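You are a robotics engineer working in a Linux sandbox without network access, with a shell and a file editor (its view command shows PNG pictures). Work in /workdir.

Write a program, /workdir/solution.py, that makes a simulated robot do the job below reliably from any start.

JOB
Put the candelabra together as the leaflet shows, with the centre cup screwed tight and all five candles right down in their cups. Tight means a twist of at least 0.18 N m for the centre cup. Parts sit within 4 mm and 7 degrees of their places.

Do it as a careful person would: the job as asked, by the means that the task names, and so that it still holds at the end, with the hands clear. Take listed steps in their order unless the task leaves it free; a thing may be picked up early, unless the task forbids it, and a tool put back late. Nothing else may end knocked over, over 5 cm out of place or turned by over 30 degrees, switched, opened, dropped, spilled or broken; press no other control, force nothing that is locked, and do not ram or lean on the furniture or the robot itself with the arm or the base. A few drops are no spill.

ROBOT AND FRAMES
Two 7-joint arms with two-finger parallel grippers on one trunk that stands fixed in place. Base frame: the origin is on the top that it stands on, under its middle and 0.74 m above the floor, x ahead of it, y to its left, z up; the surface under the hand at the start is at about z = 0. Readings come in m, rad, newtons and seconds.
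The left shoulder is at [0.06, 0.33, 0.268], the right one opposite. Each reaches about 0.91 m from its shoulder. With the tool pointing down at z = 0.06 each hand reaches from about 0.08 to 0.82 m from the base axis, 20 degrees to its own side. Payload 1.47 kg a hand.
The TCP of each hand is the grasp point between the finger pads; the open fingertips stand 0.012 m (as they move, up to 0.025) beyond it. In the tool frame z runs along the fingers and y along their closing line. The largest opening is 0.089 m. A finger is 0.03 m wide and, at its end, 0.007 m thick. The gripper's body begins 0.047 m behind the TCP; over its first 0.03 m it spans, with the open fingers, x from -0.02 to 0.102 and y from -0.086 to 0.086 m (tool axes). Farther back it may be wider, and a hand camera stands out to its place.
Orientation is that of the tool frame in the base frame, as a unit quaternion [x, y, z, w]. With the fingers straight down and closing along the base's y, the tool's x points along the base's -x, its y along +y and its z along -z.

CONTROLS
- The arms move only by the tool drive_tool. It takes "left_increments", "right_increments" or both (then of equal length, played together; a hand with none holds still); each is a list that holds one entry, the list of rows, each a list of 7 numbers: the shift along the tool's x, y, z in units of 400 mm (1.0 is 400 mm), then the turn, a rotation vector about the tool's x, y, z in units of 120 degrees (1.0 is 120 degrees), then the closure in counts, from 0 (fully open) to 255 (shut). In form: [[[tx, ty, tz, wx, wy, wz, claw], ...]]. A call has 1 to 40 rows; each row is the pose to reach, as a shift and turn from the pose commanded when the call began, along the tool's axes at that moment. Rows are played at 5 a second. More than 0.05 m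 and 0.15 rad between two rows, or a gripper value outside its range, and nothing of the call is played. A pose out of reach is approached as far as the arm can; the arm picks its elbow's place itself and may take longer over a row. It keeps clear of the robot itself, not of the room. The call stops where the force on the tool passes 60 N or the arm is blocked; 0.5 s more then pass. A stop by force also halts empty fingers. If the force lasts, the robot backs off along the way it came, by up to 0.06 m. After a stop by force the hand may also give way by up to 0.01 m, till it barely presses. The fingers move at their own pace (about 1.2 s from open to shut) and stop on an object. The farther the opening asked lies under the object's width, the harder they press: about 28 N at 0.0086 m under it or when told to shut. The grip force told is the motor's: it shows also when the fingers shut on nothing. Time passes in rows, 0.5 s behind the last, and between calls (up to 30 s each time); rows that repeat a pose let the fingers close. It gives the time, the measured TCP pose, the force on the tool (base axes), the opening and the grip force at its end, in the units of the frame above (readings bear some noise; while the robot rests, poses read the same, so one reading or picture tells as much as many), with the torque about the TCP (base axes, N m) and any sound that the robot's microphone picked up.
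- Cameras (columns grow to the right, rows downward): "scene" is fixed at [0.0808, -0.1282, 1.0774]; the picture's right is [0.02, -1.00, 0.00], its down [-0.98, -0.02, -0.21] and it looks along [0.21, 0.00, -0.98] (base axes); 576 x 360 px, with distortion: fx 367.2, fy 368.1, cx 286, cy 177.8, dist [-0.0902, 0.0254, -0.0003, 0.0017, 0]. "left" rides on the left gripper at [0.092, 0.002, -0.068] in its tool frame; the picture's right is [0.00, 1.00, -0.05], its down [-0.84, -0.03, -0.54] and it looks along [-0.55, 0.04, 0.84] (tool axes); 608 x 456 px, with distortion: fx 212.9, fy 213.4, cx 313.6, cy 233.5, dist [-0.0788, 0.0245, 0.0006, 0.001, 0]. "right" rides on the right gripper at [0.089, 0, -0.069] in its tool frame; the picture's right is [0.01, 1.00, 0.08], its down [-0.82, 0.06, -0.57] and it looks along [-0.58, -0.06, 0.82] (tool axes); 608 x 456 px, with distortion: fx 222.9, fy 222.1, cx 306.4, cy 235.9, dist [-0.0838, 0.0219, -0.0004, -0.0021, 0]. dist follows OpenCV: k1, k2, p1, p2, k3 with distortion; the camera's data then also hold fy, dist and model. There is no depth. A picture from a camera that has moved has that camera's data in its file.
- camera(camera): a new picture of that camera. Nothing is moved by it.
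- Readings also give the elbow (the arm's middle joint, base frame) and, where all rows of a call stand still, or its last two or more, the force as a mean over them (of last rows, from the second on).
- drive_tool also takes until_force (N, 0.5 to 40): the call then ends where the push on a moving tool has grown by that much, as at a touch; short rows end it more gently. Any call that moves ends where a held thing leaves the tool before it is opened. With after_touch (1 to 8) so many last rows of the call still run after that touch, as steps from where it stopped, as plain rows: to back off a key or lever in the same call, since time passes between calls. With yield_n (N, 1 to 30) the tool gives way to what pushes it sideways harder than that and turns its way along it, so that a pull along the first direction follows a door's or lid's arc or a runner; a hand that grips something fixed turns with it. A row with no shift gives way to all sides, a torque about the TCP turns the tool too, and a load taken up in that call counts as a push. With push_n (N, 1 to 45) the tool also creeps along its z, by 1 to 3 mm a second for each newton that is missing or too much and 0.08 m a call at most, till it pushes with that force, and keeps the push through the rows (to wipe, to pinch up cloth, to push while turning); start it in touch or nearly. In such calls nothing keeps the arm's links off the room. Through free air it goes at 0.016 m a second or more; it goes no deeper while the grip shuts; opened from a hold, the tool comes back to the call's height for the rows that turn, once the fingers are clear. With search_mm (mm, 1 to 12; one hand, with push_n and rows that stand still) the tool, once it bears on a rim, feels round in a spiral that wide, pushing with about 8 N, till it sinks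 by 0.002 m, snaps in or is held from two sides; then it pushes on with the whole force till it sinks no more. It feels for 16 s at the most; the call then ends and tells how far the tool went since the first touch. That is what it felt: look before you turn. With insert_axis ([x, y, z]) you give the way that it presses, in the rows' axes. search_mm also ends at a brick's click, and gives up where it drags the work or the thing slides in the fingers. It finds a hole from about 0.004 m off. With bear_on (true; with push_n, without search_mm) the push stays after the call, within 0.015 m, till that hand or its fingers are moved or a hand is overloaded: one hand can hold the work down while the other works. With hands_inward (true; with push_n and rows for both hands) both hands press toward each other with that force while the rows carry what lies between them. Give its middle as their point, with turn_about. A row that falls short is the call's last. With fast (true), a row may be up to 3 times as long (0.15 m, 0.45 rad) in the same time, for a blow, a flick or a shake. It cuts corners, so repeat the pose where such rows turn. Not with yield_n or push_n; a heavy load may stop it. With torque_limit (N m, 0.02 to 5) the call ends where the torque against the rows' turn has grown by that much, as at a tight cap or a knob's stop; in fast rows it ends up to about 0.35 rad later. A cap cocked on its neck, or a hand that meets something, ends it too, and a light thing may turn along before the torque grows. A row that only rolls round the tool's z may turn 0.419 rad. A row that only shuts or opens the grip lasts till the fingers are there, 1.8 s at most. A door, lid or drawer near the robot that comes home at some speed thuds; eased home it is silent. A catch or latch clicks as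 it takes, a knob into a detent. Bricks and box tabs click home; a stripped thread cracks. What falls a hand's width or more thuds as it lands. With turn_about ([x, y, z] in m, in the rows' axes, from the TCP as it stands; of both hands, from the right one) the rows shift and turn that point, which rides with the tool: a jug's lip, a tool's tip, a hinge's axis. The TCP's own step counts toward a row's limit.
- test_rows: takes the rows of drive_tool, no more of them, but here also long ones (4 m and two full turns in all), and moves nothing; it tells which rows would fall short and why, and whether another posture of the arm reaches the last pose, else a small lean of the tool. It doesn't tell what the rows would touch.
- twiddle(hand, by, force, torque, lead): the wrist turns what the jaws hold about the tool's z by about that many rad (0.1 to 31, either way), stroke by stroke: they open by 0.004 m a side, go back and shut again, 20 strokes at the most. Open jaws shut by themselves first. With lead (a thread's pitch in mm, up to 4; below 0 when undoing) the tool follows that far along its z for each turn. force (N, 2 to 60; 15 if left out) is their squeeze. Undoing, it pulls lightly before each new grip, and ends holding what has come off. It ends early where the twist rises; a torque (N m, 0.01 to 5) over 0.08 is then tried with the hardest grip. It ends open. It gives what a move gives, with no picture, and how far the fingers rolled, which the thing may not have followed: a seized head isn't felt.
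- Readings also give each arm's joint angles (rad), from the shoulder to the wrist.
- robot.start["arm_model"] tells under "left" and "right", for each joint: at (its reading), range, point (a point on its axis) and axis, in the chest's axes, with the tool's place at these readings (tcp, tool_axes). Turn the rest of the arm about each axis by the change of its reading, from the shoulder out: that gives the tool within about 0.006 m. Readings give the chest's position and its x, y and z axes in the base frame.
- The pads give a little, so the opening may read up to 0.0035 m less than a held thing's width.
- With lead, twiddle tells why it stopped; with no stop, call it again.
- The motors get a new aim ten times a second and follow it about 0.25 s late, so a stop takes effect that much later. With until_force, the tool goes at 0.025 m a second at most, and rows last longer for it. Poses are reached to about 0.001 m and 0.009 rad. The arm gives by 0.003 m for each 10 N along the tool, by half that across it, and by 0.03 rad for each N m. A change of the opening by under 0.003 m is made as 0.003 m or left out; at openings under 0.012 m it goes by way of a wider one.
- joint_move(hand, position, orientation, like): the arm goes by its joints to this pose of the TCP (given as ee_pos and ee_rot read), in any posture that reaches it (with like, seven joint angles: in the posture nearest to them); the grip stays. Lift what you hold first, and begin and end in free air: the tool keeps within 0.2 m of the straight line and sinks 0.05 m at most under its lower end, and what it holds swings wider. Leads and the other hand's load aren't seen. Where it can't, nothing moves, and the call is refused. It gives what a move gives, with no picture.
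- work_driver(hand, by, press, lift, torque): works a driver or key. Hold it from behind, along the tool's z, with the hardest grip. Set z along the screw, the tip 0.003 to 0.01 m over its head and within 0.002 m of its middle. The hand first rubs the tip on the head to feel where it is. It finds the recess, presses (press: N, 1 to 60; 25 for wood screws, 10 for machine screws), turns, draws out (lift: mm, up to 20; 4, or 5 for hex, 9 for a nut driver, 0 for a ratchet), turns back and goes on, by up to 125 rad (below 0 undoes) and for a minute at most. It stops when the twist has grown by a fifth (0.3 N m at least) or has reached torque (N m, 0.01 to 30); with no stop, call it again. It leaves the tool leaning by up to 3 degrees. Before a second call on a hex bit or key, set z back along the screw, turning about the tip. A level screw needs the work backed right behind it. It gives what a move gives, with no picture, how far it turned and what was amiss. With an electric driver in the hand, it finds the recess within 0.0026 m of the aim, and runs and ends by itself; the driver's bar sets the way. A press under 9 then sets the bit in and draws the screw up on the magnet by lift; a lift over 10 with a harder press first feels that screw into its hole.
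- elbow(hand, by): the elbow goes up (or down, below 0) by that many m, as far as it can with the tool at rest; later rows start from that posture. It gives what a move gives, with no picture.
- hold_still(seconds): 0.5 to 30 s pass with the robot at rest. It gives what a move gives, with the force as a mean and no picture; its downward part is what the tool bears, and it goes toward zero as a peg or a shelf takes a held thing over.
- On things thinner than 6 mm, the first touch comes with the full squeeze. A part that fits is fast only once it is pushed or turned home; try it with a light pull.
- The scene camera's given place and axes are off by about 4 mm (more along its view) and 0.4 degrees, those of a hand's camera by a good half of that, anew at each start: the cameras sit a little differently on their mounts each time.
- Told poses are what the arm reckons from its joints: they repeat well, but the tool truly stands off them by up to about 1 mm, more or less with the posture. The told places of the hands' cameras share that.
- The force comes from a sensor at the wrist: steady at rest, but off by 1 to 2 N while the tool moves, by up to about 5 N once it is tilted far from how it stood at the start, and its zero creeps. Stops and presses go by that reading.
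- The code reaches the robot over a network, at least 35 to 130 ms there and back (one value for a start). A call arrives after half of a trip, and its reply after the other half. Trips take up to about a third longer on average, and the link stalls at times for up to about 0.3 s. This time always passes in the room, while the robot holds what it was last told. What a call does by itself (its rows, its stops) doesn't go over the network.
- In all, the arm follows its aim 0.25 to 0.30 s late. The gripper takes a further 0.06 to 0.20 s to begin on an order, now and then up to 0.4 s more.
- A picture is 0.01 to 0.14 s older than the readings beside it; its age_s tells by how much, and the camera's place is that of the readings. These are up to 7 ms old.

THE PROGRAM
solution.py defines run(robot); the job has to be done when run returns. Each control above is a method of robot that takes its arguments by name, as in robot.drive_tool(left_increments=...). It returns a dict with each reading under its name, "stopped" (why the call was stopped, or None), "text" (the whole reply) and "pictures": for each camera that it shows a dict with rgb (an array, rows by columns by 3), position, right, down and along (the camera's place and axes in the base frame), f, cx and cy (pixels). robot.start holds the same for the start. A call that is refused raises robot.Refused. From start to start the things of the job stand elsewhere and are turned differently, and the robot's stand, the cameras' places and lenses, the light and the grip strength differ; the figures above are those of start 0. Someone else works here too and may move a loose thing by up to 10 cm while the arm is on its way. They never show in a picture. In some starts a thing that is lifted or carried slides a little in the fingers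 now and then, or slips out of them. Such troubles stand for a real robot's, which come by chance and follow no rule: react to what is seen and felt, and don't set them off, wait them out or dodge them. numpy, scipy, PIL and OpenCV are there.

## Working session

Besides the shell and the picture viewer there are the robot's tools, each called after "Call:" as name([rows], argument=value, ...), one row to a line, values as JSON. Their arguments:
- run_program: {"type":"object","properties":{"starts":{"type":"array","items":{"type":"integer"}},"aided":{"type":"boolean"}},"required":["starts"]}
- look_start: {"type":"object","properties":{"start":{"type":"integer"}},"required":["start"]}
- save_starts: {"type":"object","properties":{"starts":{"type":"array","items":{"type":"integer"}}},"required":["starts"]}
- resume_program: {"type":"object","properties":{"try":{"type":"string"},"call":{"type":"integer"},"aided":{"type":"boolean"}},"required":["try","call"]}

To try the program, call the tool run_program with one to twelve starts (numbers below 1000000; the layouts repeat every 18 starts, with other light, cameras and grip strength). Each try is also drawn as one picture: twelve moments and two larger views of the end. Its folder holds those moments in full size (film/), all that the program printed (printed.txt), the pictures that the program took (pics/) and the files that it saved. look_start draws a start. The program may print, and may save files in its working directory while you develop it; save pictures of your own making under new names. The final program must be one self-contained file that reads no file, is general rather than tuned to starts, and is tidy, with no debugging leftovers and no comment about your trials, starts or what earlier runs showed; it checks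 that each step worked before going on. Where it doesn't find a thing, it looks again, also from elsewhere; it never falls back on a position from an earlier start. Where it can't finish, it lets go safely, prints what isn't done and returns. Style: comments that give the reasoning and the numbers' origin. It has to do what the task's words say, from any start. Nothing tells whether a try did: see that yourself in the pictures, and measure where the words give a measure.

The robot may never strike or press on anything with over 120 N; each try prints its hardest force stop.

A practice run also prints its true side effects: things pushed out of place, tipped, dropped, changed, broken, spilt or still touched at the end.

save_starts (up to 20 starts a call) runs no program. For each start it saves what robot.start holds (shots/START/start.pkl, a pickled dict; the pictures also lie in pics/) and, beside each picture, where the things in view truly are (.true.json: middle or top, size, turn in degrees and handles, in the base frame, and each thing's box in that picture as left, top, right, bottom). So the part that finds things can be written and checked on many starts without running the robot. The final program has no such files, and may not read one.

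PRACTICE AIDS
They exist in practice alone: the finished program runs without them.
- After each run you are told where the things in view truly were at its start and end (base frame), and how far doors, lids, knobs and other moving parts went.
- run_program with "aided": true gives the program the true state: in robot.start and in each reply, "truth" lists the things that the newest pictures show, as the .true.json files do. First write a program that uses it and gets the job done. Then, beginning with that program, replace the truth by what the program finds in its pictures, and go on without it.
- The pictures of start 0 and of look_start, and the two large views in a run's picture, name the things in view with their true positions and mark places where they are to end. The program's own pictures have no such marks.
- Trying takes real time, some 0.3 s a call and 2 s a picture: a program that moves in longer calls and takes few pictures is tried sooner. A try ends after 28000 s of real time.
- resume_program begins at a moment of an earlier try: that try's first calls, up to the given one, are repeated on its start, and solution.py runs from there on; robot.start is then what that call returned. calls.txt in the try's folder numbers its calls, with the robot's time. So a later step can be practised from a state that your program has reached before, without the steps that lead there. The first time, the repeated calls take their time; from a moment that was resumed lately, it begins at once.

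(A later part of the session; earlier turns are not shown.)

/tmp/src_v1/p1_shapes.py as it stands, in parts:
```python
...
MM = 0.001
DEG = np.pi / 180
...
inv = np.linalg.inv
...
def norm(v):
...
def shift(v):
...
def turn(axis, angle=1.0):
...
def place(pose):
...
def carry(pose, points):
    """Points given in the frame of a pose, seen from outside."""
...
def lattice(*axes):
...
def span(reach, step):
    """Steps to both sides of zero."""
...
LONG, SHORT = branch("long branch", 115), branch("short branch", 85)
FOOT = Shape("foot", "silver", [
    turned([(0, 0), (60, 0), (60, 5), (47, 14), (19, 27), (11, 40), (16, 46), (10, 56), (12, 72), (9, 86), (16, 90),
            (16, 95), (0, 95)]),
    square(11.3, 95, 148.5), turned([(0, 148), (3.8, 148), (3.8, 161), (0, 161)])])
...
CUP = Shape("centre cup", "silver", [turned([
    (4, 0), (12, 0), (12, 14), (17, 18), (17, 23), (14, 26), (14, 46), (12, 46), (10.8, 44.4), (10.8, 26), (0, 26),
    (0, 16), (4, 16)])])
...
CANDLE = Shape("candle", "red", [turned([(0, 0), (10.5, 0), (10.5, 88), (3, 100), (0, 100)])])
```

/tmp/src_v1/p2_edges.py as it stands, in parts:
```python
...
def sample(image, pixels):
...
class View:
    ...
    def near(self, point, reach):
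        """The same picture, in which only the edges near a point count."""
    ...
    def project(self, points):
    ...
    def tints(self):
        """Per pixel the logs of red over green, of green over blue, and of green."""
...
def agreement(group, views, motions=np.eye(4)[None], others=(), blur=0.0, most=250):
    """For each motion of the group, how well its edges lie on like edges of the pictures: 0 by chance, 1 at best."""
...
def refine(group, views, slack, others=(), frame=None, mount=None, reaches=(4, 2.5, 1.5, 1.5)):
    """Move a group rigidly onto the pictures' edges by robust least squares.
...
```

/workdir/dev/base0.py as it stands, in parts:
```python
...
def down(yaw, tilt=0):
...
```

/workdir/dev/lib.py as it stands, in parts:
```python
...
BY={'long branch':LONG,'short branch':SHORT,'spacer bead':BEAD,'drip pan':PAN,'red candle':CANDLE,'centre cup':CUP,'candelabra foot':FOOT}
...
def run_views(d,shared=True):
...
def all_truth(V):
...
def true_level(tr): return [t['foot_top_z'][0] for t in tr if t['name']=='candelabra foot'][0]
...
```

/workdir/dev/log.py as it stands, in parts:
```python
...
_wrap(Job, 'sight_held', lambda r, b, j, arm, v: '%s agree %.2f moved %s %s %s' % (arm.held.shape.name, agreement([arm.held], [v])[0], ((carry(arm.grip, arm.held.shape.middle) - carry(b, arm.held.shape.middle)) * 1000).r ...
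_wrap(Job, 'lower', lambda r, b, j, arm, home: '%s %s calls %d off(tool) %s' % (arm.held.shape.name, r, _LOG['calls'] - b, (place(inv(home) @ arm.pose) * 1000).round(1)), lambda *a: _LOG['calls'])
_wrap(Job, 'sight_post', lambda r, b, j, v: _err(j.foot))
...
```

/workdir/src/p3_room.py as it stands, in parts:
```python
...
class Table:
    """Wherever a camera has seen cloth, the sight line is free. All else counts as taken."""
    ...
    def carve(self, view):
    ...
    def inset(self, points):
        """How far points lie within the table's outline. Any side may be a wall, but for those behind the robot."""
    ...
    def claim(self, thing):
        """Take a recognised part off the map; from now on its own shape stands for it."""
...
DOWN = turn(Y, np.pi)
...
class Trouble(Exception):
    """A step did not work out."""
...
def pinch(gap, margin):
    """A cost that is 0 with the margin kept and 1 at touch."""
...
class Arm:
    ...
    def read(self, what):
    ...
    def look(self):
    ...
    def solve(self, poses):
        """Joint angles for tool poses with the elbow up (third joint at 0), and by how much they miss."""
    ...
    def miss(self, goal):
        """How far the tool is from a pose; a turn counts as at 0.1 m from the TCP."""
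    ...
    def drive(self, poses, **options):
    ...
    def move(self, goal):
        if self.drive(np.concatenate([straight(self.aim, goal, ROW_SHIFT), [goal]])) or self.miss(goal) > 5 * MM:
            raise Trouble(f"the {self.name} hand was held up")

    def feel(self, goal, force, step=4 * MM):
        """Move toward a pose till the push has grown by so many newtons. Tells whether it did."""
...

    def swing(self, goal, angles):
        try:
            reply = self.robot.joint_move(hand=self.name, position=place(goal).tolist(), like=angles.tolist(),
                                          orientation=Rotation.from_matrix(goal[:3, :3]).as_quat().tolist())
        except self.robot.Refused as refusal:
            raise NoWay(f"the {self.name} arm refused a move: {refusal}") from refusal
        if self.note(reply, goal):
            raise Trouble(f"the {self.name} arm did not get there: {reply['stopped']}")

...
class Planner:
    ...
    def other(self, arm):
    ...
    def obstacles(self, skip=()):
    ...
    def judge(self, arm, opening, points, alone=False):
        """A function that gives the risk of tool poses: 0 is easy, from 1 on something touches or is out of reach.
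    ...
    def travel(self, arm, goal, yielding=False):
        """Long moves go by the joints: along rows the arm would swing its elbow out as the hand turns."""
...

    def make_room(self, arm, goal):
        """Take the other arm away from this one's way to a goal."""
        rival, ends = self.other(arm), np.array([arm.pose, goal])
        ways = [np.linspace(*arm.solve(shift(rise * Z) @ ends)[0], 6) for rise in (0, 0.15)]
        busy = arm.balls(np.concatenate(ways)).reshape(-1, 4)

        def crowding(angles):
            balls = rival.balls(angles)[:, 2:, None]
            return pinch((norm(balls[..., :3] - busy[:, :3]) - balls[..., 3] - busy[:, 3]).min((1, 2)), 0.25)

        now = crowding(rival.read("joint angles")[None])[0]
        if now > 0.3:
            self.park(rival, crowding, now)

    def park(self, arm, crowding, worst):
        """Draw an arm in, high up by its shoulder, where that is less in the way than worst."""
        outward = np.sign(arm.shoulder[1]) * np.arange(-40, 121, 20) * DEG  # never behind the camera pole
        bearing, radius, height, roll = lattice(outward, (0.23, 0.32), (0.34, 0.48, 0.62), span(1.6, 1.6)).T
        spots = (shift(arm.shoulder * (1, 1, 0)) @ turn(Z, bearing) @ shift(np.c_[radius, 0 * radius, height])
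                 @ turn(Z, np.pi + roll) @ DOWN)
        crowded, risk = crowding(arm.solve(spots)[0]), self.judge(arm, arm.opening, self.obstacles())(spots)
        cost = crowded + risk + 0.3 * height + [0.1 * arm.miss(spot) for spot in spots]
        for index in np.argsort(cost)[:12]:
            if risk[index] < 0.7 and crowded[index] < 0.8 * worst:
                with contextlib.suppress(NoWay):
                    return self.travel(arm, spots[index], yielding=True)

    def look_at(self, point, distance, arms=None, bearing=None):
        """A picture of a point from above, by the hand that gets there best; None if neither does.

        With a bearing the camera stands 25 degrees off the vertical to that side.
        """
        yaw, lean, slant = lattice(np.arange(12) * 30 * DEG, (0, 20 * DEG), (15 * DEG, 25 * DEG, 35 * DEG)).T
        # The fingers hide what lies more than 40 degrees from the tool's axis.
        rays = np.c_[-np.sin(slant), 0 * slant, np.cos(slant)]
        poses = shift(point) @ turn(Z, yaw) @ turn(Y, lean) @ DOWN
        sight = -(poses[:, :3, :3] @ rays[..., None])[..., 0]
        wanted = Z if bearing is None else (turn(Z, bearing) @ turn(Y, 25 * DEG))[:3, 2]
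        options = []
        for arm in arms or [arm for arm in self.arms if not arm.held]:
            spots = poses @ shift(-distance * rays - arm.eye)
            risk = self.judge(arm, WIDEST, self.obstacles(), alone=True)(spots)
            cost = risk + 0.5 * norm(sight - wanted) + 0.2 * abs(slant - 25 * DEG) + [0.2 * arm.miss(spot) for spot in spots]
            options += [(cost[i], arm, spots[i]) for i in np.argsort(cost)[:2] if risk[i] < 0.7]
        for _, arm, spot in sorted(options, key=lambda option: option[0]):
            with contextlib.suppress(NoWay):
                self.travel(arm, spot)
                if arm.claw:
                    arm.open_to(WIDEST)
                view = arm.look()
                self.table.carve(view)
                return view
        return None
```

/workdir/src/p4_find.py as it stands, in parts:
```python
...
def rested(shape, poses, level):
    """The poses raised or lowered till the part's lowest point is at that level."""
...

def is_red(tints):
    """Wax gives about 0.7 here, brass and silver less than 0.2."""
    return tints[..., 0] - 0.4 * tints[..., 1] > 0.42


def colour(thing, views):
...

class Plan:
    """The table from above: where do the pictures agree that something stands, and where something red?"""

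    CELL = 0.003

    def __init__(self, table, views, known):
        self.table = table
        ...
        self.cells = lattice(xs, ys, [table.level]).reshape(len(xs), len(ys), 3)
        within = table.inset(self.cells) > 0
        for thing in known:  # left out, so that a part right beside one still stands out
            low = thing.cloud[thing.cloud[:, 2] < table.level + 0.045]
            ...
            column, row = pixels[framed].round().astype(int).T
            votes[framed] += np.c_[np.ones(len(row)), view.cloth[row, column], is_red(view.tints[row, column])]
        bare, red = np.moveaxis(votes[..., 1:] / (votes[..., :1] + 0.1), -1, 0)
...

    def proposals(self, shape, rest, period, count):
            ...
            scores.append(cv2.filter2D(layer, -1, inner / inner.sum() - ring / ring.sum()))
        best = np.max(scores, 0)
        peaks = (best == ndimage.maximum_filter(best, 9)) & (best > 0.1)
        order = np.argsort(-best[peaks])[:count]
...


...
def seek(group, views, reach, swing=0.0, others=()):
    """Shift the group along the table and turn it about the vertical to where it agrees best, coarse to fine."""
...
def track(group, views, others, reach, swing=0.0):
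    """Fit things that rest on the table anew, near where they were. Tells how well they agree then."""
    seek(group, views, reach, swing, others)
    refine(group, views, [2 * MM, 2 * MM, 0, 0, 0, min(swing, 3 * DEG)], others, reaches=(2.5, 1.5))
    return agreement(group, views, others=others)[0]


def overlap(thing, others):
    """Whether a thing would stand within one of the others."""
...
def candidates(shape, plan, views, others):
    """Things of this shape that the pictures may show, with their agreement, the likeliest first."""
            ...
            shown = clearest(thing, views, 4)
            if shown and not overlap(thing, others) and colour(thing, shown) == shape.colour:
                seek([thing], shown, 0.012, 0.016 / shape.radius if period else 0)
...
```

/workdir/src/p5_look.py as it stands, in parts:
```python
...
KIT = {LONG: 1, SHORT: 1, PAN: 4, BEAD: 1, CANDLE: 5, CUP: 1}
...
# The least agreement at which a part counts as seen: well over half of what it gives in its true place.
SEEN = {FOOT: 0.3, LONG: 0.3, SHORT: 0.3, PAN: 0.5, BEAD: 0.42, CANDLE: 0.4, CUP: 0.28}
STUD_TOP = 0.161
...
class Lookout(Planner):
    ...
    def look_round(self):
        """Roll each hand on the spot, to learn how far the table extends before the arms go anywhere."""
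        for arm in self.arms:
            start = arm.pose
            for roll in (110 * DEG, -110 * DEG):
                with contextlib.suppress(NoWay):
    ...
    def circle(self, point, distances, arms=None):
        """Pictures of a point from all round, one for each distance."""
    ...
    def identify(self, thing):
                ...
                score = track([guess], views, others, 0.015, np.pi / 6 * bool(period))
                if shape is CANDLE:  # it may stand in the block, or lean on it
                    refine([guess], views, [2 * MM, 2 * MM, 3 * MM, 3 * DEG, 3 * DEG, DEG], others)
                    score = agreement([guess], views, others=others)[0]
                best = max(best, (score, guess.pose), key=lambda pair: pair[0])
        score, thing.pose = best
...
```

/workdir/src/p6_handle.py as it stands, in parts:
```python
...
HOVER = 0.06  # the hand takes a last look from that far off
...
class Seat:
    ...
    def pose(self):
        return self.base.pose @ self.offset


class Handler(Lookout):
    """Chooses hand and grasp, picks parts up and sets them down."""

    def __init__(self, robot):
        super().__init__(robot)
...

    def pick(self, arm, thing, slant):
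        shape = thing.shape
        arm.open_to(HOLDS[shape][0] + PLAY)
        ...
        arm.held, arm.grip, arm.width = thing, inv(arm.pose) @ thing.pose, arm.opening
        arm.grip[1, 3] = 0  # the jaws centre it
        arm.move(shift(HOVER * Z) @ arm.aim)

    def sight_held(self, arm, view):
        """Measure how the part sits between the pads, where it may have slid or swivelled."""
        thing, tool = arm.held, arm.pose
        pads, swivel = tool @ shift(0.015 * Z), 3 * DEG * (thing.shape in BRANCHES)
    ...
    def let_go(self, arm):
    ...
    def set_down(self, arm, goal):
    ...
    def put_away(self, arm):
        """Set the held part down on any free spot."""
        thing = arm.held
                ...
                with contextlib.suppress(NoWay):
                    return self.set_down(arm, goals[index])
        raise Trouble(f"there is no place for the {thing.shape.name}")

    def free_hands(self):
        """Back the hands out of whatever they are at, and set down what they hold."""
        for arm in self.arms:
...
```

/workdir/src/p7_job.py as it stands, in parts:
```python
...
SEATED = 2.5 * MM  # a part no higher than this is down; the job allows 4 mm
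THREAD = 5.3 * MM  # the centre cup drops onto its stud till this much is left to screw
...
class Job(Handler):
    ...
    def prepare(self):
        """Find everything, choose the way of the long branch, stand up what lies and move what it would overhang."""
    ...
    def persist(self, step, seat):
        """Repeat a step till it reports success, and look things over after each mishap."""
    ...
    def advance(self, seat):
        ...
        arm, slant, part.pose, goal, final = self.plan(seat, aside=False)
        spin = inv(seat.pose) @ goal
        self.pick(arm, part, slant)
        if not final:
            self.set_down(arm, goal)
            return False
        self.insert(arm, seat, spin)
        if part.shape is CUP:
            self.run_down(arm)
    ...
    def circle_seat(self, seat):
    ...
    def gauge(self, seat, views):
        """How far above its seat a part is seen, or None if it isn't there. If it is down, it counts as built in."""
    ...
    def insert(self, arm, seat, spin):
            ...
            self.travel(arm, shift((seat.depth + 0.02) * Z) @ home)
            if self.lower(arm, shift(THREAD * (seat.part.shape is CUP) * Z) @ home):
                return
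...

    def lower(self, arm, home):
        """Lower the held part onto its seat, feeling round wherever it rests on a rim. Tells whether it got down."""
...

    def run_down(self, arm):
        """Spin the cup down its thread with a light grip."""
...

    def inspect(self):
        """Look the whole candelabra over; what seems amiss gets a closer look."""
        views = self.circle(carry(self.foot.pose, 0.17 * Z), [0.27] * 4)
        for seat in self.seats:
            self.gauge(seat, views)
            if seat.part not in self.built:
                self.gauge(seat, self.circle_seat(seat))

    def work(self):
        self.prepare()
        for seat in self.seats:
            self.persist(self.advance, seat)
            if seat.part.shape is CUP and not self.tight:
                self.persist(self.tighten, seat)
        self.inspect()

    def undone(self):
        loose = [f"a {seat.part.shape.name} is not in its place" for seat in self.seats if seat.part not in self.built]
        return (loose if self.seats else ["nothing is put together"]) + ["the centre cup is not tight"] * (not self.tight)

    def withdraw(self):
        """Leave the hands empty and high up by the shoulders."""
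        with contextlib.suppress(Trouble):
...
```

View /tmp/o.png

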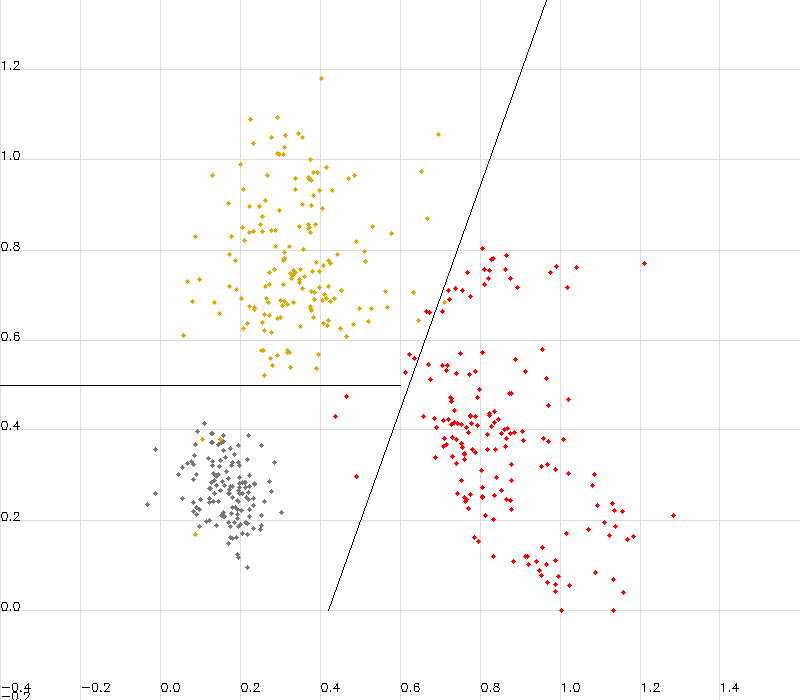

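```bash
cd /workdir && cat > /tmp/a.py <<'E'
exec(open('dev/lib.py').read())
V,M,L=run_views('runs/020_start1',True)
cv2.imwrite('/tmp/o.png',cv2.resize(np.hstack([V[k].rgb for k in (21,34,35)])[:,:,::-1],None,fx=0.7,fy=0.7))
E
python3 /tmp/a.py
```

```text
(no output)
```

View /tmp/o.png

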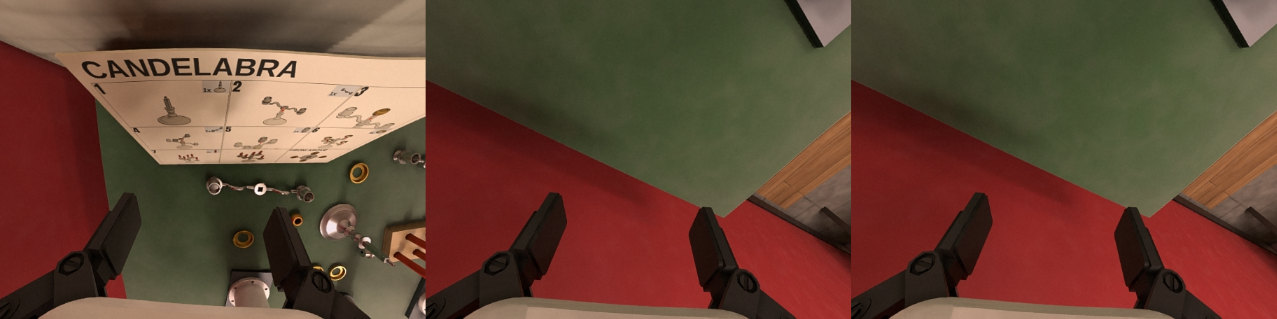

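```bash
cd /workdir && cp -r src /tmp/src_020 && cat > /tmp/edit.py <<'E'
import sys
def sub(f,a,b,n=1):
    s=open('/workdir/src/'+f).read() if '/' not in f else open(f).read()
    assert s.count(a)==n,(f,a[:60],s.count(a))
    open('/workdir/src/'+f if '/' not in f else f,'w').write(s.replace(a,b))
def between(f,a,b,new):
    p='/workdir/src/'+f; s=open(p).read(); i=s.index(a); j=s.index(b,i) if b else len(s)
    open(p,'w').write(s[:i]+new+s[j:])
E
cp /tmp/edit.py dev/edit.py; cat > /tmp/e1.py <<'E'
exec(open('/workdir/dev/edit.py').read())
between('p4_find.py','def is_red(tints):','class Plan:','''def may_be(colour, tints):
    """Which tints may be of that colour. The ranges overlap, since hues and light vary."""
    # Redness is about 0.65 for wax and 0.05 for metal; yellowness about 0.75 for brass and 0.3 for silver.
    redness, yellowness = tints[..., 0] - 0.4 * tints[..., 1], tints[..., 1]
    return {"red": redness > 0.32, "gold": (redness < 0.45) & (yellowness > 0.42),
            "silver": (redness < 0.3) & (yellowness < 0.52)}[colour]


def has_its_colour(thing, views):
    spots = np.concatenate([sample(np.dstack([view.tints, view.cloth]), view.project(thing.cloud)) for view in views])
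    return spots[:, 3].mean() < 0.7 and may_be(thing.shape.colour, np.median(spots[spots[:, 3] < 0.8], 0))


''')
sub('p4_find.py','is_red(view.tints[row, column])','may_be("red", view.tints[row, column])')
sub('p4_find.py','colour(thing, shown) == shape.colour','has_its_colour(thing, shown)')
sub('p4_find.py','within = table.inset(self.cells) > 0\n','within = table.inset(self.cells) > 0.02  # the foot of a wall is no part\n')
sub('p4_find.py','best = np.max(scores, 0)\n','best = ndimage.gaussian_filter(np.max(scores, 0), 1)\n')
sub('p4_find.py','''    seek(group, views, reach, swing, others)
    refine(group, views, [2 * MM''','''    if group[0].shape is CANDLE:  # its lower end may be hidden in the block
        views = [view.near(carry(group[0].pose, 0.1 * Z), 0.075) for view in views]
    seek(group, views, reach, swing, others)
    refine(group, views, [2 * MM''')
sub('p5_look.py','CANDLE: 0.4,','CANDLE: 0.47,')
sub('p5_look.py','''                if shape is CANDLE:  # it may stand in the block, or lean on it
                    refine([guess], views, [2 * MM, 2 * MM, 3 * MM, 3 * DEG, 3 * DEG, DEG], others)
                    score = agreement([guess], views, others=others)[0]
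''','''                if shape is CANDLE:  # it may stand in the block, or lean on it
                    refine([guess], views, [2 * MM, 2 * MM, 3 * MM, 3 * DEG, 3 * DEG, DEG], others)
                    score = track([guess], views, others, 0)
''')
# arms
sub('p3_room.py','''[goal]])) or self.miss(goal) > 5 * MM:''','''[goal]])) or self.miss(goal) > 0.01:''')
sub('p3_room.py','''    def swing(self, goal, angles):''','''    def press(self, force, seconds, **options):
        """Push along the tool with that force, following whatever gives way."""
        self.drive(np.array([self.aim] * round(5 * seconds)), push_n=force, **options)
        self.aim = self.pose

    def swing(self, goal, angles):''')
between('p3_room.py','    def make_room(self, arm, goal):','    def look_at(','''    def make_room(self, arm, goal):
        """Take the other arm away from this one's way to a goal."""
        ways = [np.linspace(*arm.solve(shift(rise * Z) @ np.array([arm.pose, goal]))[0], 6) for rise in (0, 0.15)]
        self.park(self.other(arm), arm.balls(np.concatenate(ways)).reshape(-1, 4))

    def park(self, arm, busy):
        """If an arm is near these spheres, draw it in, high up by its shoulder."""
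        def crowding(angles):
            balls = arm.balls(angles)[:, 2:, None]
            return pinch((norm(balls[..., :3] - busy[:, :3]) - balls[..., 3] - busy[:, 3]).min((1, 2)), 0.25)

        now = crowding(arm.read("joint angles")[None])[0]
        if now < 0.3:
            return
        outward = np.sign(arm.shoulder[1]) * np.arange(-40, 121, 20) * DEG  # never behind the camera pole
        bearing, radius, height, roll = lattice(outward, (0.23, 0.32), (0.34, 0.48, 0.62), span(1.6, 1.6)).T
        spots = (shift(arm.shoulder * (1, 1, 0)) @ turn(Z, bearing) @ shift(np.c_[radius, 0 * radius, height])
                 @ turn(Z, np.pi + roll) @ DOWN)
        crowded, risk = crowding(arm.solve(spots)[0]), self.judge(arm, arm.opening, self.obstacles())(spots)
        cost = crowded + risk + 0.3 * height + 0.1 * arm.miss(spots)
        for index in np.argsort(cost)[:12]:
            if risk[index] < 0.7 and crowded[index] < 0.8 * now:
                with contextlib.suppress(NoWay):
                    self.travel(arm, spots[index], yielding=True)
                    return

''')
sub('p3_room.py',' + [0.2 * arm.miss(spot) for spot in spots]',' + 0.2 * arm.miss(spots)')
# handling
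sub('p6_handle.py','    def pick(self, arm, thing, slant):\n','    def take(self, arm, thing, slant):\n        """Shut the fingers on a thing, after a last look at it."""\n')
sub('p6_handle.py','''  # the jaws centre it
        arm.move(shift(HOVER * Z) @ arm.aim)
''','''  # the jaws centre it

    def pick(self, arm, thing, slant):
        self.take(arm, thing, slant)
        arm.move(shift(HOVER * Z) @ arm.aim)
''')
sub('p6_handle.py','''        """Set the held part down on any free spot."""''','''        """Set the held part down on any free spot; if there is no way to one, gently on what is below it."""''')
sub('p6_handle.py','''                    return self.set_down(arm, goals[index])
        raise Trouble(f"there is no place for the {thing.shape.name}")
''','''                    self.set_down(arm, goals[index])
                    return
        arm.feel(rested(thing.shape, thing.pose, self.table.level - 3 * MM) @ inv(arm.grip), 3)
        self.let_go(arm)
''')
sub('p6_handle.py','''        return self.base.pose @ self.offset
''','''        return self.base.pose @ self.offset

    @property
    def grips(self):
        """Whether the part is a candle stuck in its socket: pulling at it would lift the whole stand."""
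        return self.part.shape is CANDLE and norm(place(self.part.pose) - place(self.pose)) < self.depth - 5 * MM
''')
# job
sub('p7_job.py','''        spin = inv(seat.pose) @ goal
        self.pick(arm, part, slant)
        if not final:
            self.set_down(arm, goal)
            return False
        self.insert(arm, seat, spin)
''','''        if seat.grips:
            self.take(arm, part, slant)
            self.lower(arm, seat, shift(place(seat.pose) - place(part.pose)) @ arm.aim)
        elif final:
            self.pick(arm, part, slant)
            self.insert(arm, seat, inv(seat.pose) @ goal)
        else:
            self.pick(arm, part, slant)
            self.set_down(arm, goal)
            return False
''')
sub('p7_job.py','''            if self.lower(arm, shift(THREAD * (seat.part.shape is CUP) * Z) @ home):''','''            if self.lower(arm, seat, shift(THREAD * (seat.part.shape is CUP) * Z) @ home) or seat.grips:''')
between('p7_job.py','    def lower(self, arm, home):','    def run_down(','''    def lower(self, arm, seat, home):
        """Lower the held part onto its seat, feeling round wherever it rests on a rim. Tells whether it got down."""
        def rise():
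            return (place(arm.pose) - place(home))[2]

        arm.feel(shift(-4 * MM * Z) @ home, 3, step=1.5 * MM)
        # At about 19 N on the long branch's end the stand would tip.
        for push in (5, 7, 9, 11, 13):
            before = rise()
            if before > SEATED:
                arm.press(push, 3)
                if rise() > before - 1.5 * MM and not seat.grips:
                    arm.press(min(push, 8), 0.4, search_mm=3, insert_axis=(-arm.aim[2, :3]).tolist())
        if seat.grips:
            arm.press(10, 1.6)
        return rise() < SEATED

''')
between('p7_job.py','    def inspect(self):','    def undone(','''    def inspect(self):
        """Look the candles over once more; the rest is locked by them and by the cup. What seems amiss gets a closer look."""
        views = self.circle(carry(self.foot.pose, 0.2 * Z), [0.25] * 3)
        for seat in self.seats:
            if seat.part.shape is CANDLE:
                self.gauge(seat, views)
            if seat.part not in self.built:
                self.gauge(seat, self.circle_seat(seat))

    def work(self):
        self.prepare()
        for _ in range(3):
            for seat in self.seats:
                self.persist(self.advance, seat)
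                if seat.part.shape is CUP and not self.tight:
                    self.persist(self.tighten, seat)
            self.inspect()
            if not self.undone():
                return

''')
sub('p7_job.py','''        """Leave the hands empty and high up by the shoulders."""''','''        """Leave the hands empty and well clear of the work."""''')
sub('p7_job.py','''        for arm in self.arms:
            with contextlib.suppress(Trouble):
                self.park(arm, lambda angles: np.zeros(len(angles)), 1)''','''        for arm in self.arms if self.built else ():
            with contextlib.suppress(Trouble):
                self.park(arm, np.array([(*thing.middle, thing.shape.radius) for thing in self.built]))''')
sub('/workdir/dev/log.py','lambda r, b, j, arm, home:','lambda r, b, j, arm, seat, home:')
E
python3 /tmp/e1.py && dev/build.sh && cat > dev/test_find.py <<'E'
exec(open('/workdir/dev/lib.py').read())
for d in sys.argv[1:]:
    V,M,L=run_views(d,True); V=[v for v in V[:24] if v.truth]
    tr=[x for x in all_truth(V) if x['name'] in BY]
    T=Table(); T.level=true_level(tr)
    for v in V: T.carve(v)
    known=[]; s=d[-11:]
    for shape,n in {FOOT:1,**KIT}.items():
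        if shape in (FOOT,LONG): plan=Plan(T,V,known)
        c=candidates(shape,plan,V,known); out=''
        for sc,t in c[:n+2]:
            ok=any(BY[x['name']] is shape and norm((t.middle-x['centre'])[:2])<0.008 for x in tr)
            if overlap(t,known): continue
            out+=(' %d' if ok else ' (%d)')%(100*sc)
            if ok: known.append(t); T.claim(t)
        s+=' |'+shape.name[:3]+out+('' if sum(t.shape is shape for t in known)==n else ' MISS')
    print(s,flush=True)
E
(python3 dev/test_find.py runs/013* runs/020_start1 > /tmp/t1 2>&1 & python3 dev/test_find.py runs/014* runs/020_start4 > /tmp/t2 2>&1; wait); cat /tmp/t1 /tmp/t2
```

```text
013_start18 |foo 49 (20) (14) |lon 52 (13) |sho 50 (4) |dri 86 81 78 79 |bea 72 |can 68 66 66 65 62 |cen (27) 26
013_start19 |foo 48 (14) (11) |lon 42 (17) |sho 43 |dri 78 78 76 72 |bea 72 (43) |can 64 62 62 59 57 |cen (20) (18) 16
013_start20 |foo 52 (34) (27) |lon 36 (20) (19) |sho 50 |dri 85 84 82 79 |bea 74 |can 58 57 56 54 48 |cen (28) 22 (16)
013_start21 |foo 50 (16) (8) |lon 39 (20) (19) |sho 49 |dri 79 76 73 MISS |bea 75 (33) |can 65 63 63 61 61 (38) |cen 52 (26)
013_start22 |foo 48 (15) (5) |lon 46 (20) |sho 48 |dri 77 76 75 72 |bea 71 |can 62 60 60 54 53 |cen 43 (25)
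013_start23 |foo 62 (26) (9) |lon 48 |sho 48 |dri 85 84 81 80 |bea 73 (30) |can 67 66 61 60 59 (-3) (-4) |cen 52 (27)
013_start24 |foo 53 (21) (14) |lon 57 (21) (17) |sho 46 |dri 85 85 83 81 |bea 79 |can 68 66 65 62 61 |cen (23) 23
013_start25 |foo 62 (22) (8) |lon 49 (16) |sho 53 |dri 88 87 82 77 |bea 78 |can 69 67 68 59 54 (7) (0) |cen 59
013_start26 |foo 45 (21) (12) |lon 48 |sho 36 |dri 81 78 76 70 |bea 68 |can 61 59 59 55 55 (36) (26) |cen 19 (18)
/020_start1 |foo 42 (21) (14) |lon 46 (16) |sho 37 |dri 80 80 78 78 |bea 66 (36) |can 62 56 46 46 45 (-6) (-8) |cen (15) (15) 15
014_start27 |foo 54 (27) (12) |lon 59 (15) |sho 50 |dri 85 84 83 81 |bea 78 |can (74) (67) (68) (62) (64) (57) 56 MISS |cen (24) (22) (20) MISS
014_start28 |foo 48 (21) (18) |lon 51 (16) |sho 41 |dri 85 81 79 78 |bea 74 |can 65 62 59 54 55 |cen 48 (20)
014_start29 |foo 62 (23) (19) |lon 46 |sho 51 |dri 82 81 82 80 |bea 77 |can 76 75 73 72 72 |cen 49 (14)
014_start30 |foo 44 (17) (13) |lon 44 |sho 58 |dri 76 75 74 73 |bea 73 |can 68 63 61 61 58 |cen 56
014_start31 |foo 49 (19) (11) |lon 54 (20) |sho 41 |dri 84 83 82 79 |bea 51 (28) |can 56 54 54 53 49 (-6) (-6) |cen (22) 21
014_start32 |foo 51 (18) (18) |lon 49 (18) |sho 49 |dri 83 81 80 79 |bea 71 |can 58 54 52 48 44 |cen 25 (18)
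014_start33 |foo 53 (24) (11) |lon 41 (21) (18) |sho 53 |dri 82 81 80 79 |bea 74 |can 65 65 64 62 62 (-2) (-3) |cen 50 (19)
014_start34 |foo 48 (19) (15) |lon 45 |sho 30 (10) |dri 80 76 75 70 |bea 54 |can 74 71 71 70 65 (43) |cen 40 (14)
014_start35 |foo 49 (18) (16) |lon 45 (18) (15) |sho 40 |dri 83 83 81 78 |bea 79 |can 69 67 66 65 64 |cen 20 (15)
/020_start4 |foo 43 (18) (12) |lon 40 (22) (20) |sho 59 |dri 77 77 74 65 |bea 66 |can 52 51 46 46 42 |cen 49 (26)
```

```bash
cd /workdir && cat > /tmp/a.py <<'E'
exec(open('/workdir/dev/lib.py').read())
for d,nm in (('runs/014_start27','red candle'),('runs/013_start21','drip pan')):
    V,M,L=run_views(d,True); V=[v for v in V[:24] if v.truth]
    tr=[x for x in all_truth(V) if x['name'] in BY]
    T=Table(); T.level=true_level(tr)
    for v in V: T.carve(v)
    print([ (x['centre'],round(float(T.inset(np.array(x['centre']))),3)) for x in tr if x['name']==nm]); print([place(v.tool).round(2).tolist() for v in V])
    for sc,t in candidates(BY[nm],Plan(T,V,[]),V,[])[:8]: print(round(sc,2),t.middle,t.pose[2,2].round(1))
E
python3 /tmp/a.py
```

```text
[([0.176, -0.046, 0.048], 0.401), ([0.152, -0.101, 0.048], 0.344), ([0.128, -0.156, 0.048], 0.286), ([0.219, -0.097, 0.048], 0.386), ([0.195, -0.152, 0.048], 0.332)]
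[[0.37, 0.28, 0.33], [0.44, -0.13, 0.27], [0.53, 0.18, 0.31], [0.39, 0.12, 0.31], [0.2, 0.11, 0.31], [0.19, 0.21, 0.31], [0.39, 0.28, 0.31], [0.56, 0.29, 0.31], [0.57, 0.48, 0.31], [0.4, 0.49, 0.31], [0.27, 0.51, 0.31]]
0.75 [ 0.12 -0.18  0.02] 0.3
0.67 [ 0.2  -0.19  0.02] -0.3
0.68 [ 0.15 -0.11  0.04] 1.0
0.63 [ 0.2  -0.17  0.04] 1.0
0.64 [ 0.13 -0.17  0.04] 1.0
0.58 [ 0.15 -0.15  0.  ] 0.0
0.56 [ 0.22 -0.1   0.04] 1.0
0.54 [ 0.15 -0.15  0.02] 0.3
[([0.176, -0.284, 0.004], 0.301), ([0.161, -0.067, 0.004], 0.263), ([0.227, -0.104, 0.004], 0.333), ([0.368, 0.081, 0.004], 0.311)]
[[0.46, -0.03, 0.29], [0.07, -0.73, 0.32], [0.38, -0.11, 0.3], [0.21, -0.08, 0.3], [0.18, -0.18, 0.3], [0.38, -0.25, 0.3], [0.58, -0.25, 0.3], [0.58, -0.47, 0.3], [0.4, -0.48, 0.3], [0.21, -0.5, 0.3], [0.57, 0.09, 0.32], [0.38, 0.0, 0.3], [0.58, 0.2, 0.3]]
0.79 [ 0.16 -0.07  0.  ] 1.0
0.77 [ 0.23 -0.1   0.  ] 1.0
0.74 [ 0.18 -0.28  0.  ] 1.0
0.63 [ 0.16 -0.07  0.  ] -1.0
0.63 [ 0.23 -0.1   0.  ] -1.0
0.57 [ 0.18 -0.28  0.  ] -1.0
0.56 [0.37 0.08 0.  ] 1.0
0.41 [0.36 0.08 0.  ] -1.0
```

Call:
run_program(starts=[0,2,3,5,6,7,8,9,10,11,12,13], aided=true)

```text
start 0: the program ran to its end; ended at 1230 s after 555 calls; force stops 0; side effects: none; picture: runs/021_start0/film.png
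truly, at the start (base frame, m): long branch middle [0.542, -0.089, 0.021], turned -79.0 degrees; spacer bead middle [0.355, -0.292, 0.011], turned 14.0 degrees; short branch middle [0.596, -0.434, 0.021], turned 168.0 degrees; drip pan middle [0.24, 0.102, 0.005], turned -178.0 degrees; drip pan middle [0.284, -0.046, 0.005], turned 91.0 degrees; drip pan middle [0.232, -0.263, 0.005], turned 28.0 degrees; drip pan middle [0.223, 0.01, 0.005], turned 157.0 degrees; red candle middle [0.269, -0.376, 0.054], turned -132.0 degrees; red candle middle [0.278, -0.436, 0.054], turned -47.0 degrees; red candle middle [0.287, -0.495, 0.054], turned -4.0 degrees; red candle middle [0.333, -0.397, 0.054], turned -71.0 degrees; red candle middle [0.342, -0.456, 0.054], turned -164.0 degrees; centre cup middle [0.399, 0.139, 0.016], turned -124.0 degrees; candelabra foot middle [0.37, -0.183, 0.08], turned -91.0 degrees; leaflet middle [0.684, 0.095, 0.132], turned -91.0 degrees; candle holder block middle [0.307, -0.431, 0.012], turned -81.0 degrees
truly, at the end (base frame, m): long branch middle [0.372, -0.183, 0.116], turned -2.0 degrees; spacer bead middle [0.371, -0.183, 0.121], turned -77.0 degrees; short branch middle [0.372, -0.182, 0.153], turned -92.0 degrees; drip pan middle [0.369, -0.267, 0.156], turned 90.0 degrees; drip pan middle [0.257, -0.18, 0.118], turned -22.0 degrees; drip pan middle [0.488, -0.187, 0.118], turned -18.0 degrees; drip pan middle [0.375, -0.097, 0.156], turned 110.0 degrees; red candle middle [0.257, -0.18, 0.167], turned -111.0 degrees; red candle middle [0.374, -0.098, 0.205], turned -49.0 degrees; red candle middle [0.372, -0.183, 0.224], turned 130.0 degrees; red candle middle [0.485, -0.187, 0.167], turned -4.0 degrees; red candle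 middle [0.37, -0.267, 0.205], turned -76.0 degrees; centre cup middle [0.372, -0.183, 0.171], turned -101.0 degrees; candle holder block middle [0.307, -0.431, 0.012], turned -81.0 degrees
                                                                                                                                                                                                                                                                                                                                                                                                                                                                                                                                                                                                                                                                                                                                                                                                                                                                                                                                                                                                                                                                                                                                                                                                                                                                                                                                                                                                                                                                                                                                                                                                                                                                                                                                                                                                                                                                                                                                                                                                                                                                                                                                                                                                                                                                                                  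                                                                                                                                                                                                                                                                     
cpu 133 calls 552 views 120

start 2: the program ran to its end; ended at 1056 s after 457 calls; force stops 0; side effects: none; picture: runs/021_start2/film.png
truly, at the start (base frame, m): long branch middle [0.692, 0.24, 0.017], turned 36.0 degrees; spacer bead middle [0.339, 0.421, 0.007], turned 84.0 degrees; short branch middle [0.438, -0.061, 0.017], turned -117.0 degrees; drip pan middle [0.365, 0.301, 0.001], turned -35.0 degrees; drip pan middle [0.678, 0.423, 0.001], turned -50.0 degrees; drip pan middle [0.478, 0.375, 0.001], turned -128.0 degrees; drip pan middle [0.517, 0.525, 0.001], turned -81.0 degrees; red candle middle [0.189, 0.086, 0.05], turned -179.0 degrees; red candle middle [0.145, 0.046, 0.05], turned 1.0 degrees; red candle middle [0.101, 0.005, 0.05], turned -79.0 degrees; red candle middle [0.208, 0.022, 0.05], turned -17.0 degrees; red candle middle [0.164, -0.019, 0.05], turned 22.0 degrees; centre cup middle [0.305, 0.127, 0.013], turned 112.0 degrees; candelabra foot middle [0.411, 0.167, 0.077], turned -166.0 degrees; candle holder block middle [0.165, 0.024, 0.008], turned -138.0 degrees
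truly, at the end (base frame, m): long branch middle [0.414, 0.166, 0.112], turned 10.0 degrees; spacer bead middle [0.414, 0.165, 0.118], turned -91.0 degrees; short branch middle [0.414, 0.166, 0.15], turned 101.0 degrees; drip pan middle [0.301, 0.146, 0.114], turned 18.0 degrees; drip pan middle [0.43, 0.083, 0.152], turned 141.0 degrees; drip pan middle [0.528, 0.186, 0.114], turned -29.0 degrees; drip pan middle [0.399, 0.249, 0.152], turned 71.0 degrees; red candle middle [0.303, 0.148, 0.173], turned 149.0 degrees; red candle middle [0.429, 0.083, 0.201], turned 108.0 degrees; red candle middle [0.415, 0.166, 0.221], turned -86.0 degrees; red candle middle [0.53, 0.185, 0.163], turned 106.0 degrees; red candle middle [0.398, 0.25, 0.201], turned -35.0 degrees; centre cup middle [0.414, 0.166, 0.168], turned -164.0 degrees
                                                                                                                                                                                                                                                                                                                                                                                                                                                                                                                                                                                                                                                                                                                                                                                                                                                                                                                                                                                                                                                                                                                                                                                                                                                                                                                                                                                                                                                                                                                                                                                                                     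                                                                                                                                                                                                                                                                                                                                                                                                                                                                                                                                                                                                                                                                                                                                                                                                                                                                                                                                                   
cpu 106 calls 457 views 99

start 3: the program ran to its end; ended at 915 s after 425 calls; force stops 0; side effects: none; picture: runs/021_start3/film.png
truly, at the start (base frame, m): long branch middle [0.458, -0.06, 0.02], turned -103.0 degrees; spacer bead middle [0.384, -0.415, 0.01], turned -106.0 degrees; short branch middle [0.513, -0.501, 0.02], turned -3.0 degrees; drip pan middle [0.176, -0.284, 0.004], turned 102.0 degrees; drip pan middle [0.161, -0.067, 0.004], turned -29.0 degrees; drip pan middle [0.227, -0.104, 0.004], turned -137.0 degrees; drip pan middle [0.368, 0.081, 0.004], turned -125.0 degrees; red candle middle [0.23, -0.471, 0.053], turned 113.0 degrees; red candle middle [0.212, -0.528, 0.053], turned 134.0 degrees; red candle middle [0.193, -0.585, 0.053], turned 4.0 degrees; red candle middle [0.278, -0.518, 0.053], turned 59.0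 degrees; red candle middle [0.26, -0.575, 0.053], turned 133.0 degrees; centre cup middle [0.268, -0.398, 0.022], turned -101.0 degrees; leaflet middle [0.608, -0.018, 0.131], turned -96.0 degrees; candelabra foot middle [0.334, -0.261, 0.08], turned -151.0 degrees; candle holder block middle [0.24, -0.537, 0.011], turned -108.0 degrees
truly, at the end (base frame, m): long branch middle [0.458, -0.06, 0.02], turned -103.0 degrees; spacer bead middle [0.384, -0.415, 0.01], turned -106.0 degrees; short branch middle [0.513, -0.501, 0.02], turned -3.0 degrees; drip pan middle [0.176, -0.284, 0.004], turned 102.0 degrees; drip pan middle [0.161, -0.067, 0.004], turned -29.0 degrees; drip pan middle [0.227, -0.104, 0.004], turned -137.0 degrees; drip pan middle [0.368, 0.081, 0.004], turned -125.0 degrees; red candle middle [0.23, -0.471, 0.053], turned 113.0 degrees; red candle middle [0.212, -0.528, 0.053], turned 134.0 degrees; red candle middle [0.193, -0.585, 0.053], turned 4.0 degrees; red candle middle [0.278, -0.518, 0.053], turned 59.0 degrees; red candle middle [0.26, -0.575, 0.053], turned 133.0 degrees; centre cup middle [0.176, -0.396, 0.022], turned -101.0 degrees
                                                                                                                                                                                                                                                                                                                                                                                                                                                                                                                                                                                                                                                                                                                                                                                                                                                                                                                                                                                                                                                                                                                                                                                                                                                    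                                                                                                                                                                                                                                                                                                                                                                                                                                                                                                                                                                                                                                                                                                                                                                                                                                                                                                                                                                                                                                                                                                                                                                                                                                                                                                                   
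cpu 193 calls 425 views 131

start 5: the program ran to its end; ended at 1181 s after 552 calls; force stops 0; side effects: none; picture: runs/021_start5/film.png
truly, at the start (base frame, m): long branch middle [0.599, 0.157, 0.015], turned 44.0 degrees; spacer bead middle [0.385, 0.225, 0.005], turned 91.0 degrees; short branch middle [0.403, -0.141, 0.015], turned 67.0 degrees; drip pan middle [0.204, 0.233, -0.001], turned -156.0 degrees; drip pan middle [0.433, 0.049, -0.001], turned 130.0 degrees; drip pan middle [0.474, 0.256, -0.001], turned -135.0 degrees; drip pan middle [0.455, 0.165, -0.001], turned 88.0 degrees; red candle middle [0.198, -0.054, 0.048], turned -37.0 degrees; red candle middle [0.161, -0.101, 0.048], turned -159.0 degrees; red candle middle [0.123, -0.148, 0.048], turned -179.0 degrees; red candle middle [0.226, -0.115, 0.048], turned 140.0 degrees; red candle middle [0.189, -0.162, 0.048], turned 6.0 degrees; centre cup middle [0.319, -0.063, 0.017], turned -112.0 degrees; candelabra foot middle [0.325, 0.072, 0.074], turned -91.0 degrees; candle holder block middle [0.184, -0.12, 0.006], turned -128.0 degrees; leaflet middle [0.725, 0.056, 0.126], turned -135.0 degrees
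truly, at the end (base frame, m): long branch middle [0.325, 0.072, 0.11], turned -2.0 degrees; spacer bead middle [0.325, 0.071, 0.116], turned -110.0 degrees; short branch middle [0.325, 0.072, 0.148], turned -93.0 degrees; drip pan middle [0.321, -0.013, 0.15], turned 139.0 degrees; drip pan middle [0.44, 0.068, 0.112], turned 162.0 degrees; drip pan middle [0.329, 0.157, 0.15], turned -115.0 degrees; drip pan middle [0.21, 0.076, 0.112], turned -138.0 degrees; red candle middle [0.44, 0.068, 0.161], turned 119.0 degrees; red candle middle [0.321, -0.013, 0.199], turned 85.0 degrees; red candle middle [0.326, 0.071, 0.219], turned -85.0 degrees; red candle middle [0.211, 0.076, 0.161], turned -64.0 degrees; red candle middle [0.329, 0.156, 0.199], turned 71.0 degrees; centre cup middle [0.325, 0.072, 0.166], turned -110.0 degrees; wax taper tin middle [0.261, -0.414, 0.06], turned -110.0 degrees; silver polish tin middle [0.241, -0.525, 0.045], turned -162.0 degrees
                                                                                                                                                                                                                                                                                                                                                                                                                                                                                                                                                                                                                                                                                                                                                                                                                                                                                                                                                                                                                                                                                                                                                                                                                                                                                                                                                                                                                                                                       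                                                                                                                                                                                                                                                                                                                                                                                                                                                                                                                                                                                                                                                                                                                                                                                                                                                                                                                                                                                                                                                                                                
cpu 141 calls 549 views 130

start 6: the program ran to its end; ended at 2683 s after 1442 calls; force stops 0; side effects: none; picture: runs/021_start6/film.png
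truly, at the start (base frame, m): long branch middle [0.67, 0.14, 0.012], turned -133.0 degrees; spacer bead middle [0.558, 0.243, 0.002], turned -90.0 degrees; short branch middle [0.363, -0.254, 0.012], turned 103.0 degrees; drip pan middle [0.405, 0.291, -0.003], turned 85.0 degrees; drip pan middle [0.539, 0.384, -0.003], turned -92.0 degrees; drip pan middle [0.263, 0.199, -0.003], turned 70.0 degrees; drip pan middle [0.468, -0.119, -0.003], turned -167.0 degrees; red candle middle [0.198, 0.014, 0.045], turned -59.0 degrees; red candle middle [0.148, -0.018, 0.045], turned -50.0 degrees; red candle middle [0.097, -0.051, 0.045], turned 149.0 degrees; red candle middle [0.206, -0.052, 0.045], turned 152.0 degrees; red candle middle [0.155, -0.085, 0.045], turned 36.0 degrees; centre cup middle [0.218, 0.086, 0.008], turned 158.0 degrees; candelabra foot middle [0.393, 0.087, 0.072], turned -105.0 degrees; candle holder block middle [0.164, -0.043, 0.003], turned -147.0 degrees; wax taper tin middle [0.332, -0.41, 0.057], turned -104.0 degrees
truly, at the end (base frame, m): long branch middle [0.393, 0.088, 0.107], turned 72.0 degrees; spacer bead middle [0.393, 0.088, 0.113], turned 49.0 degrees; short branch middle [0.418, -0.124, 0.012], turned 115.0 degrees; drip pan middle [0.405, 0.291, -0.003], turned 85.0 degrees; drip pan middle [0.58, 0.378, -0.003], turned -115.0 degrees; drip pan middle [0.263, 0.199, -0.003], turned 70.0 degrees; drip pan middle [0.434, -0.117, 0.006], turned 22.0 degrees; red candle middle [0.198, 0.014, 0.045], turned -59.0 degrees; red candle middle [0.148, -0.018, 0.045], turned -50.0 degrees; red candle middle [0.097, -0.051, 0.045], turned 149.0 degrees; red candle middle [0.206, -0.052, 0.045], turned 152.0 degrees; red candle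 middle [0.155, -0.085, 0.045], turned 36.0 degrees; centre cup middle [0.179, 0.12, 0.014], turned 10.0 degrees; wax taper tin middle [0.332, -0.41, 0.057], turned -104.0 degrees; silver polish tin middle [0.209, -0.455, 0.042], turned 171.0 degrees
                                                                                                                                                                                                                                                                                                                                                                                                                                                                                                                                                                                                                                                                                                                                                                                                                                                                                                                                                                                                                                                                                                                                                                                                                                                                                                                                                                                                                                                                                                                                                                                                                                                                                                                                                                                                                                                                                                                                                                                                                                                                                                                                                                                                                                     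                                                                                                                                                                                                                                                                                                                                 
cpu 307 calls 1442 views 468

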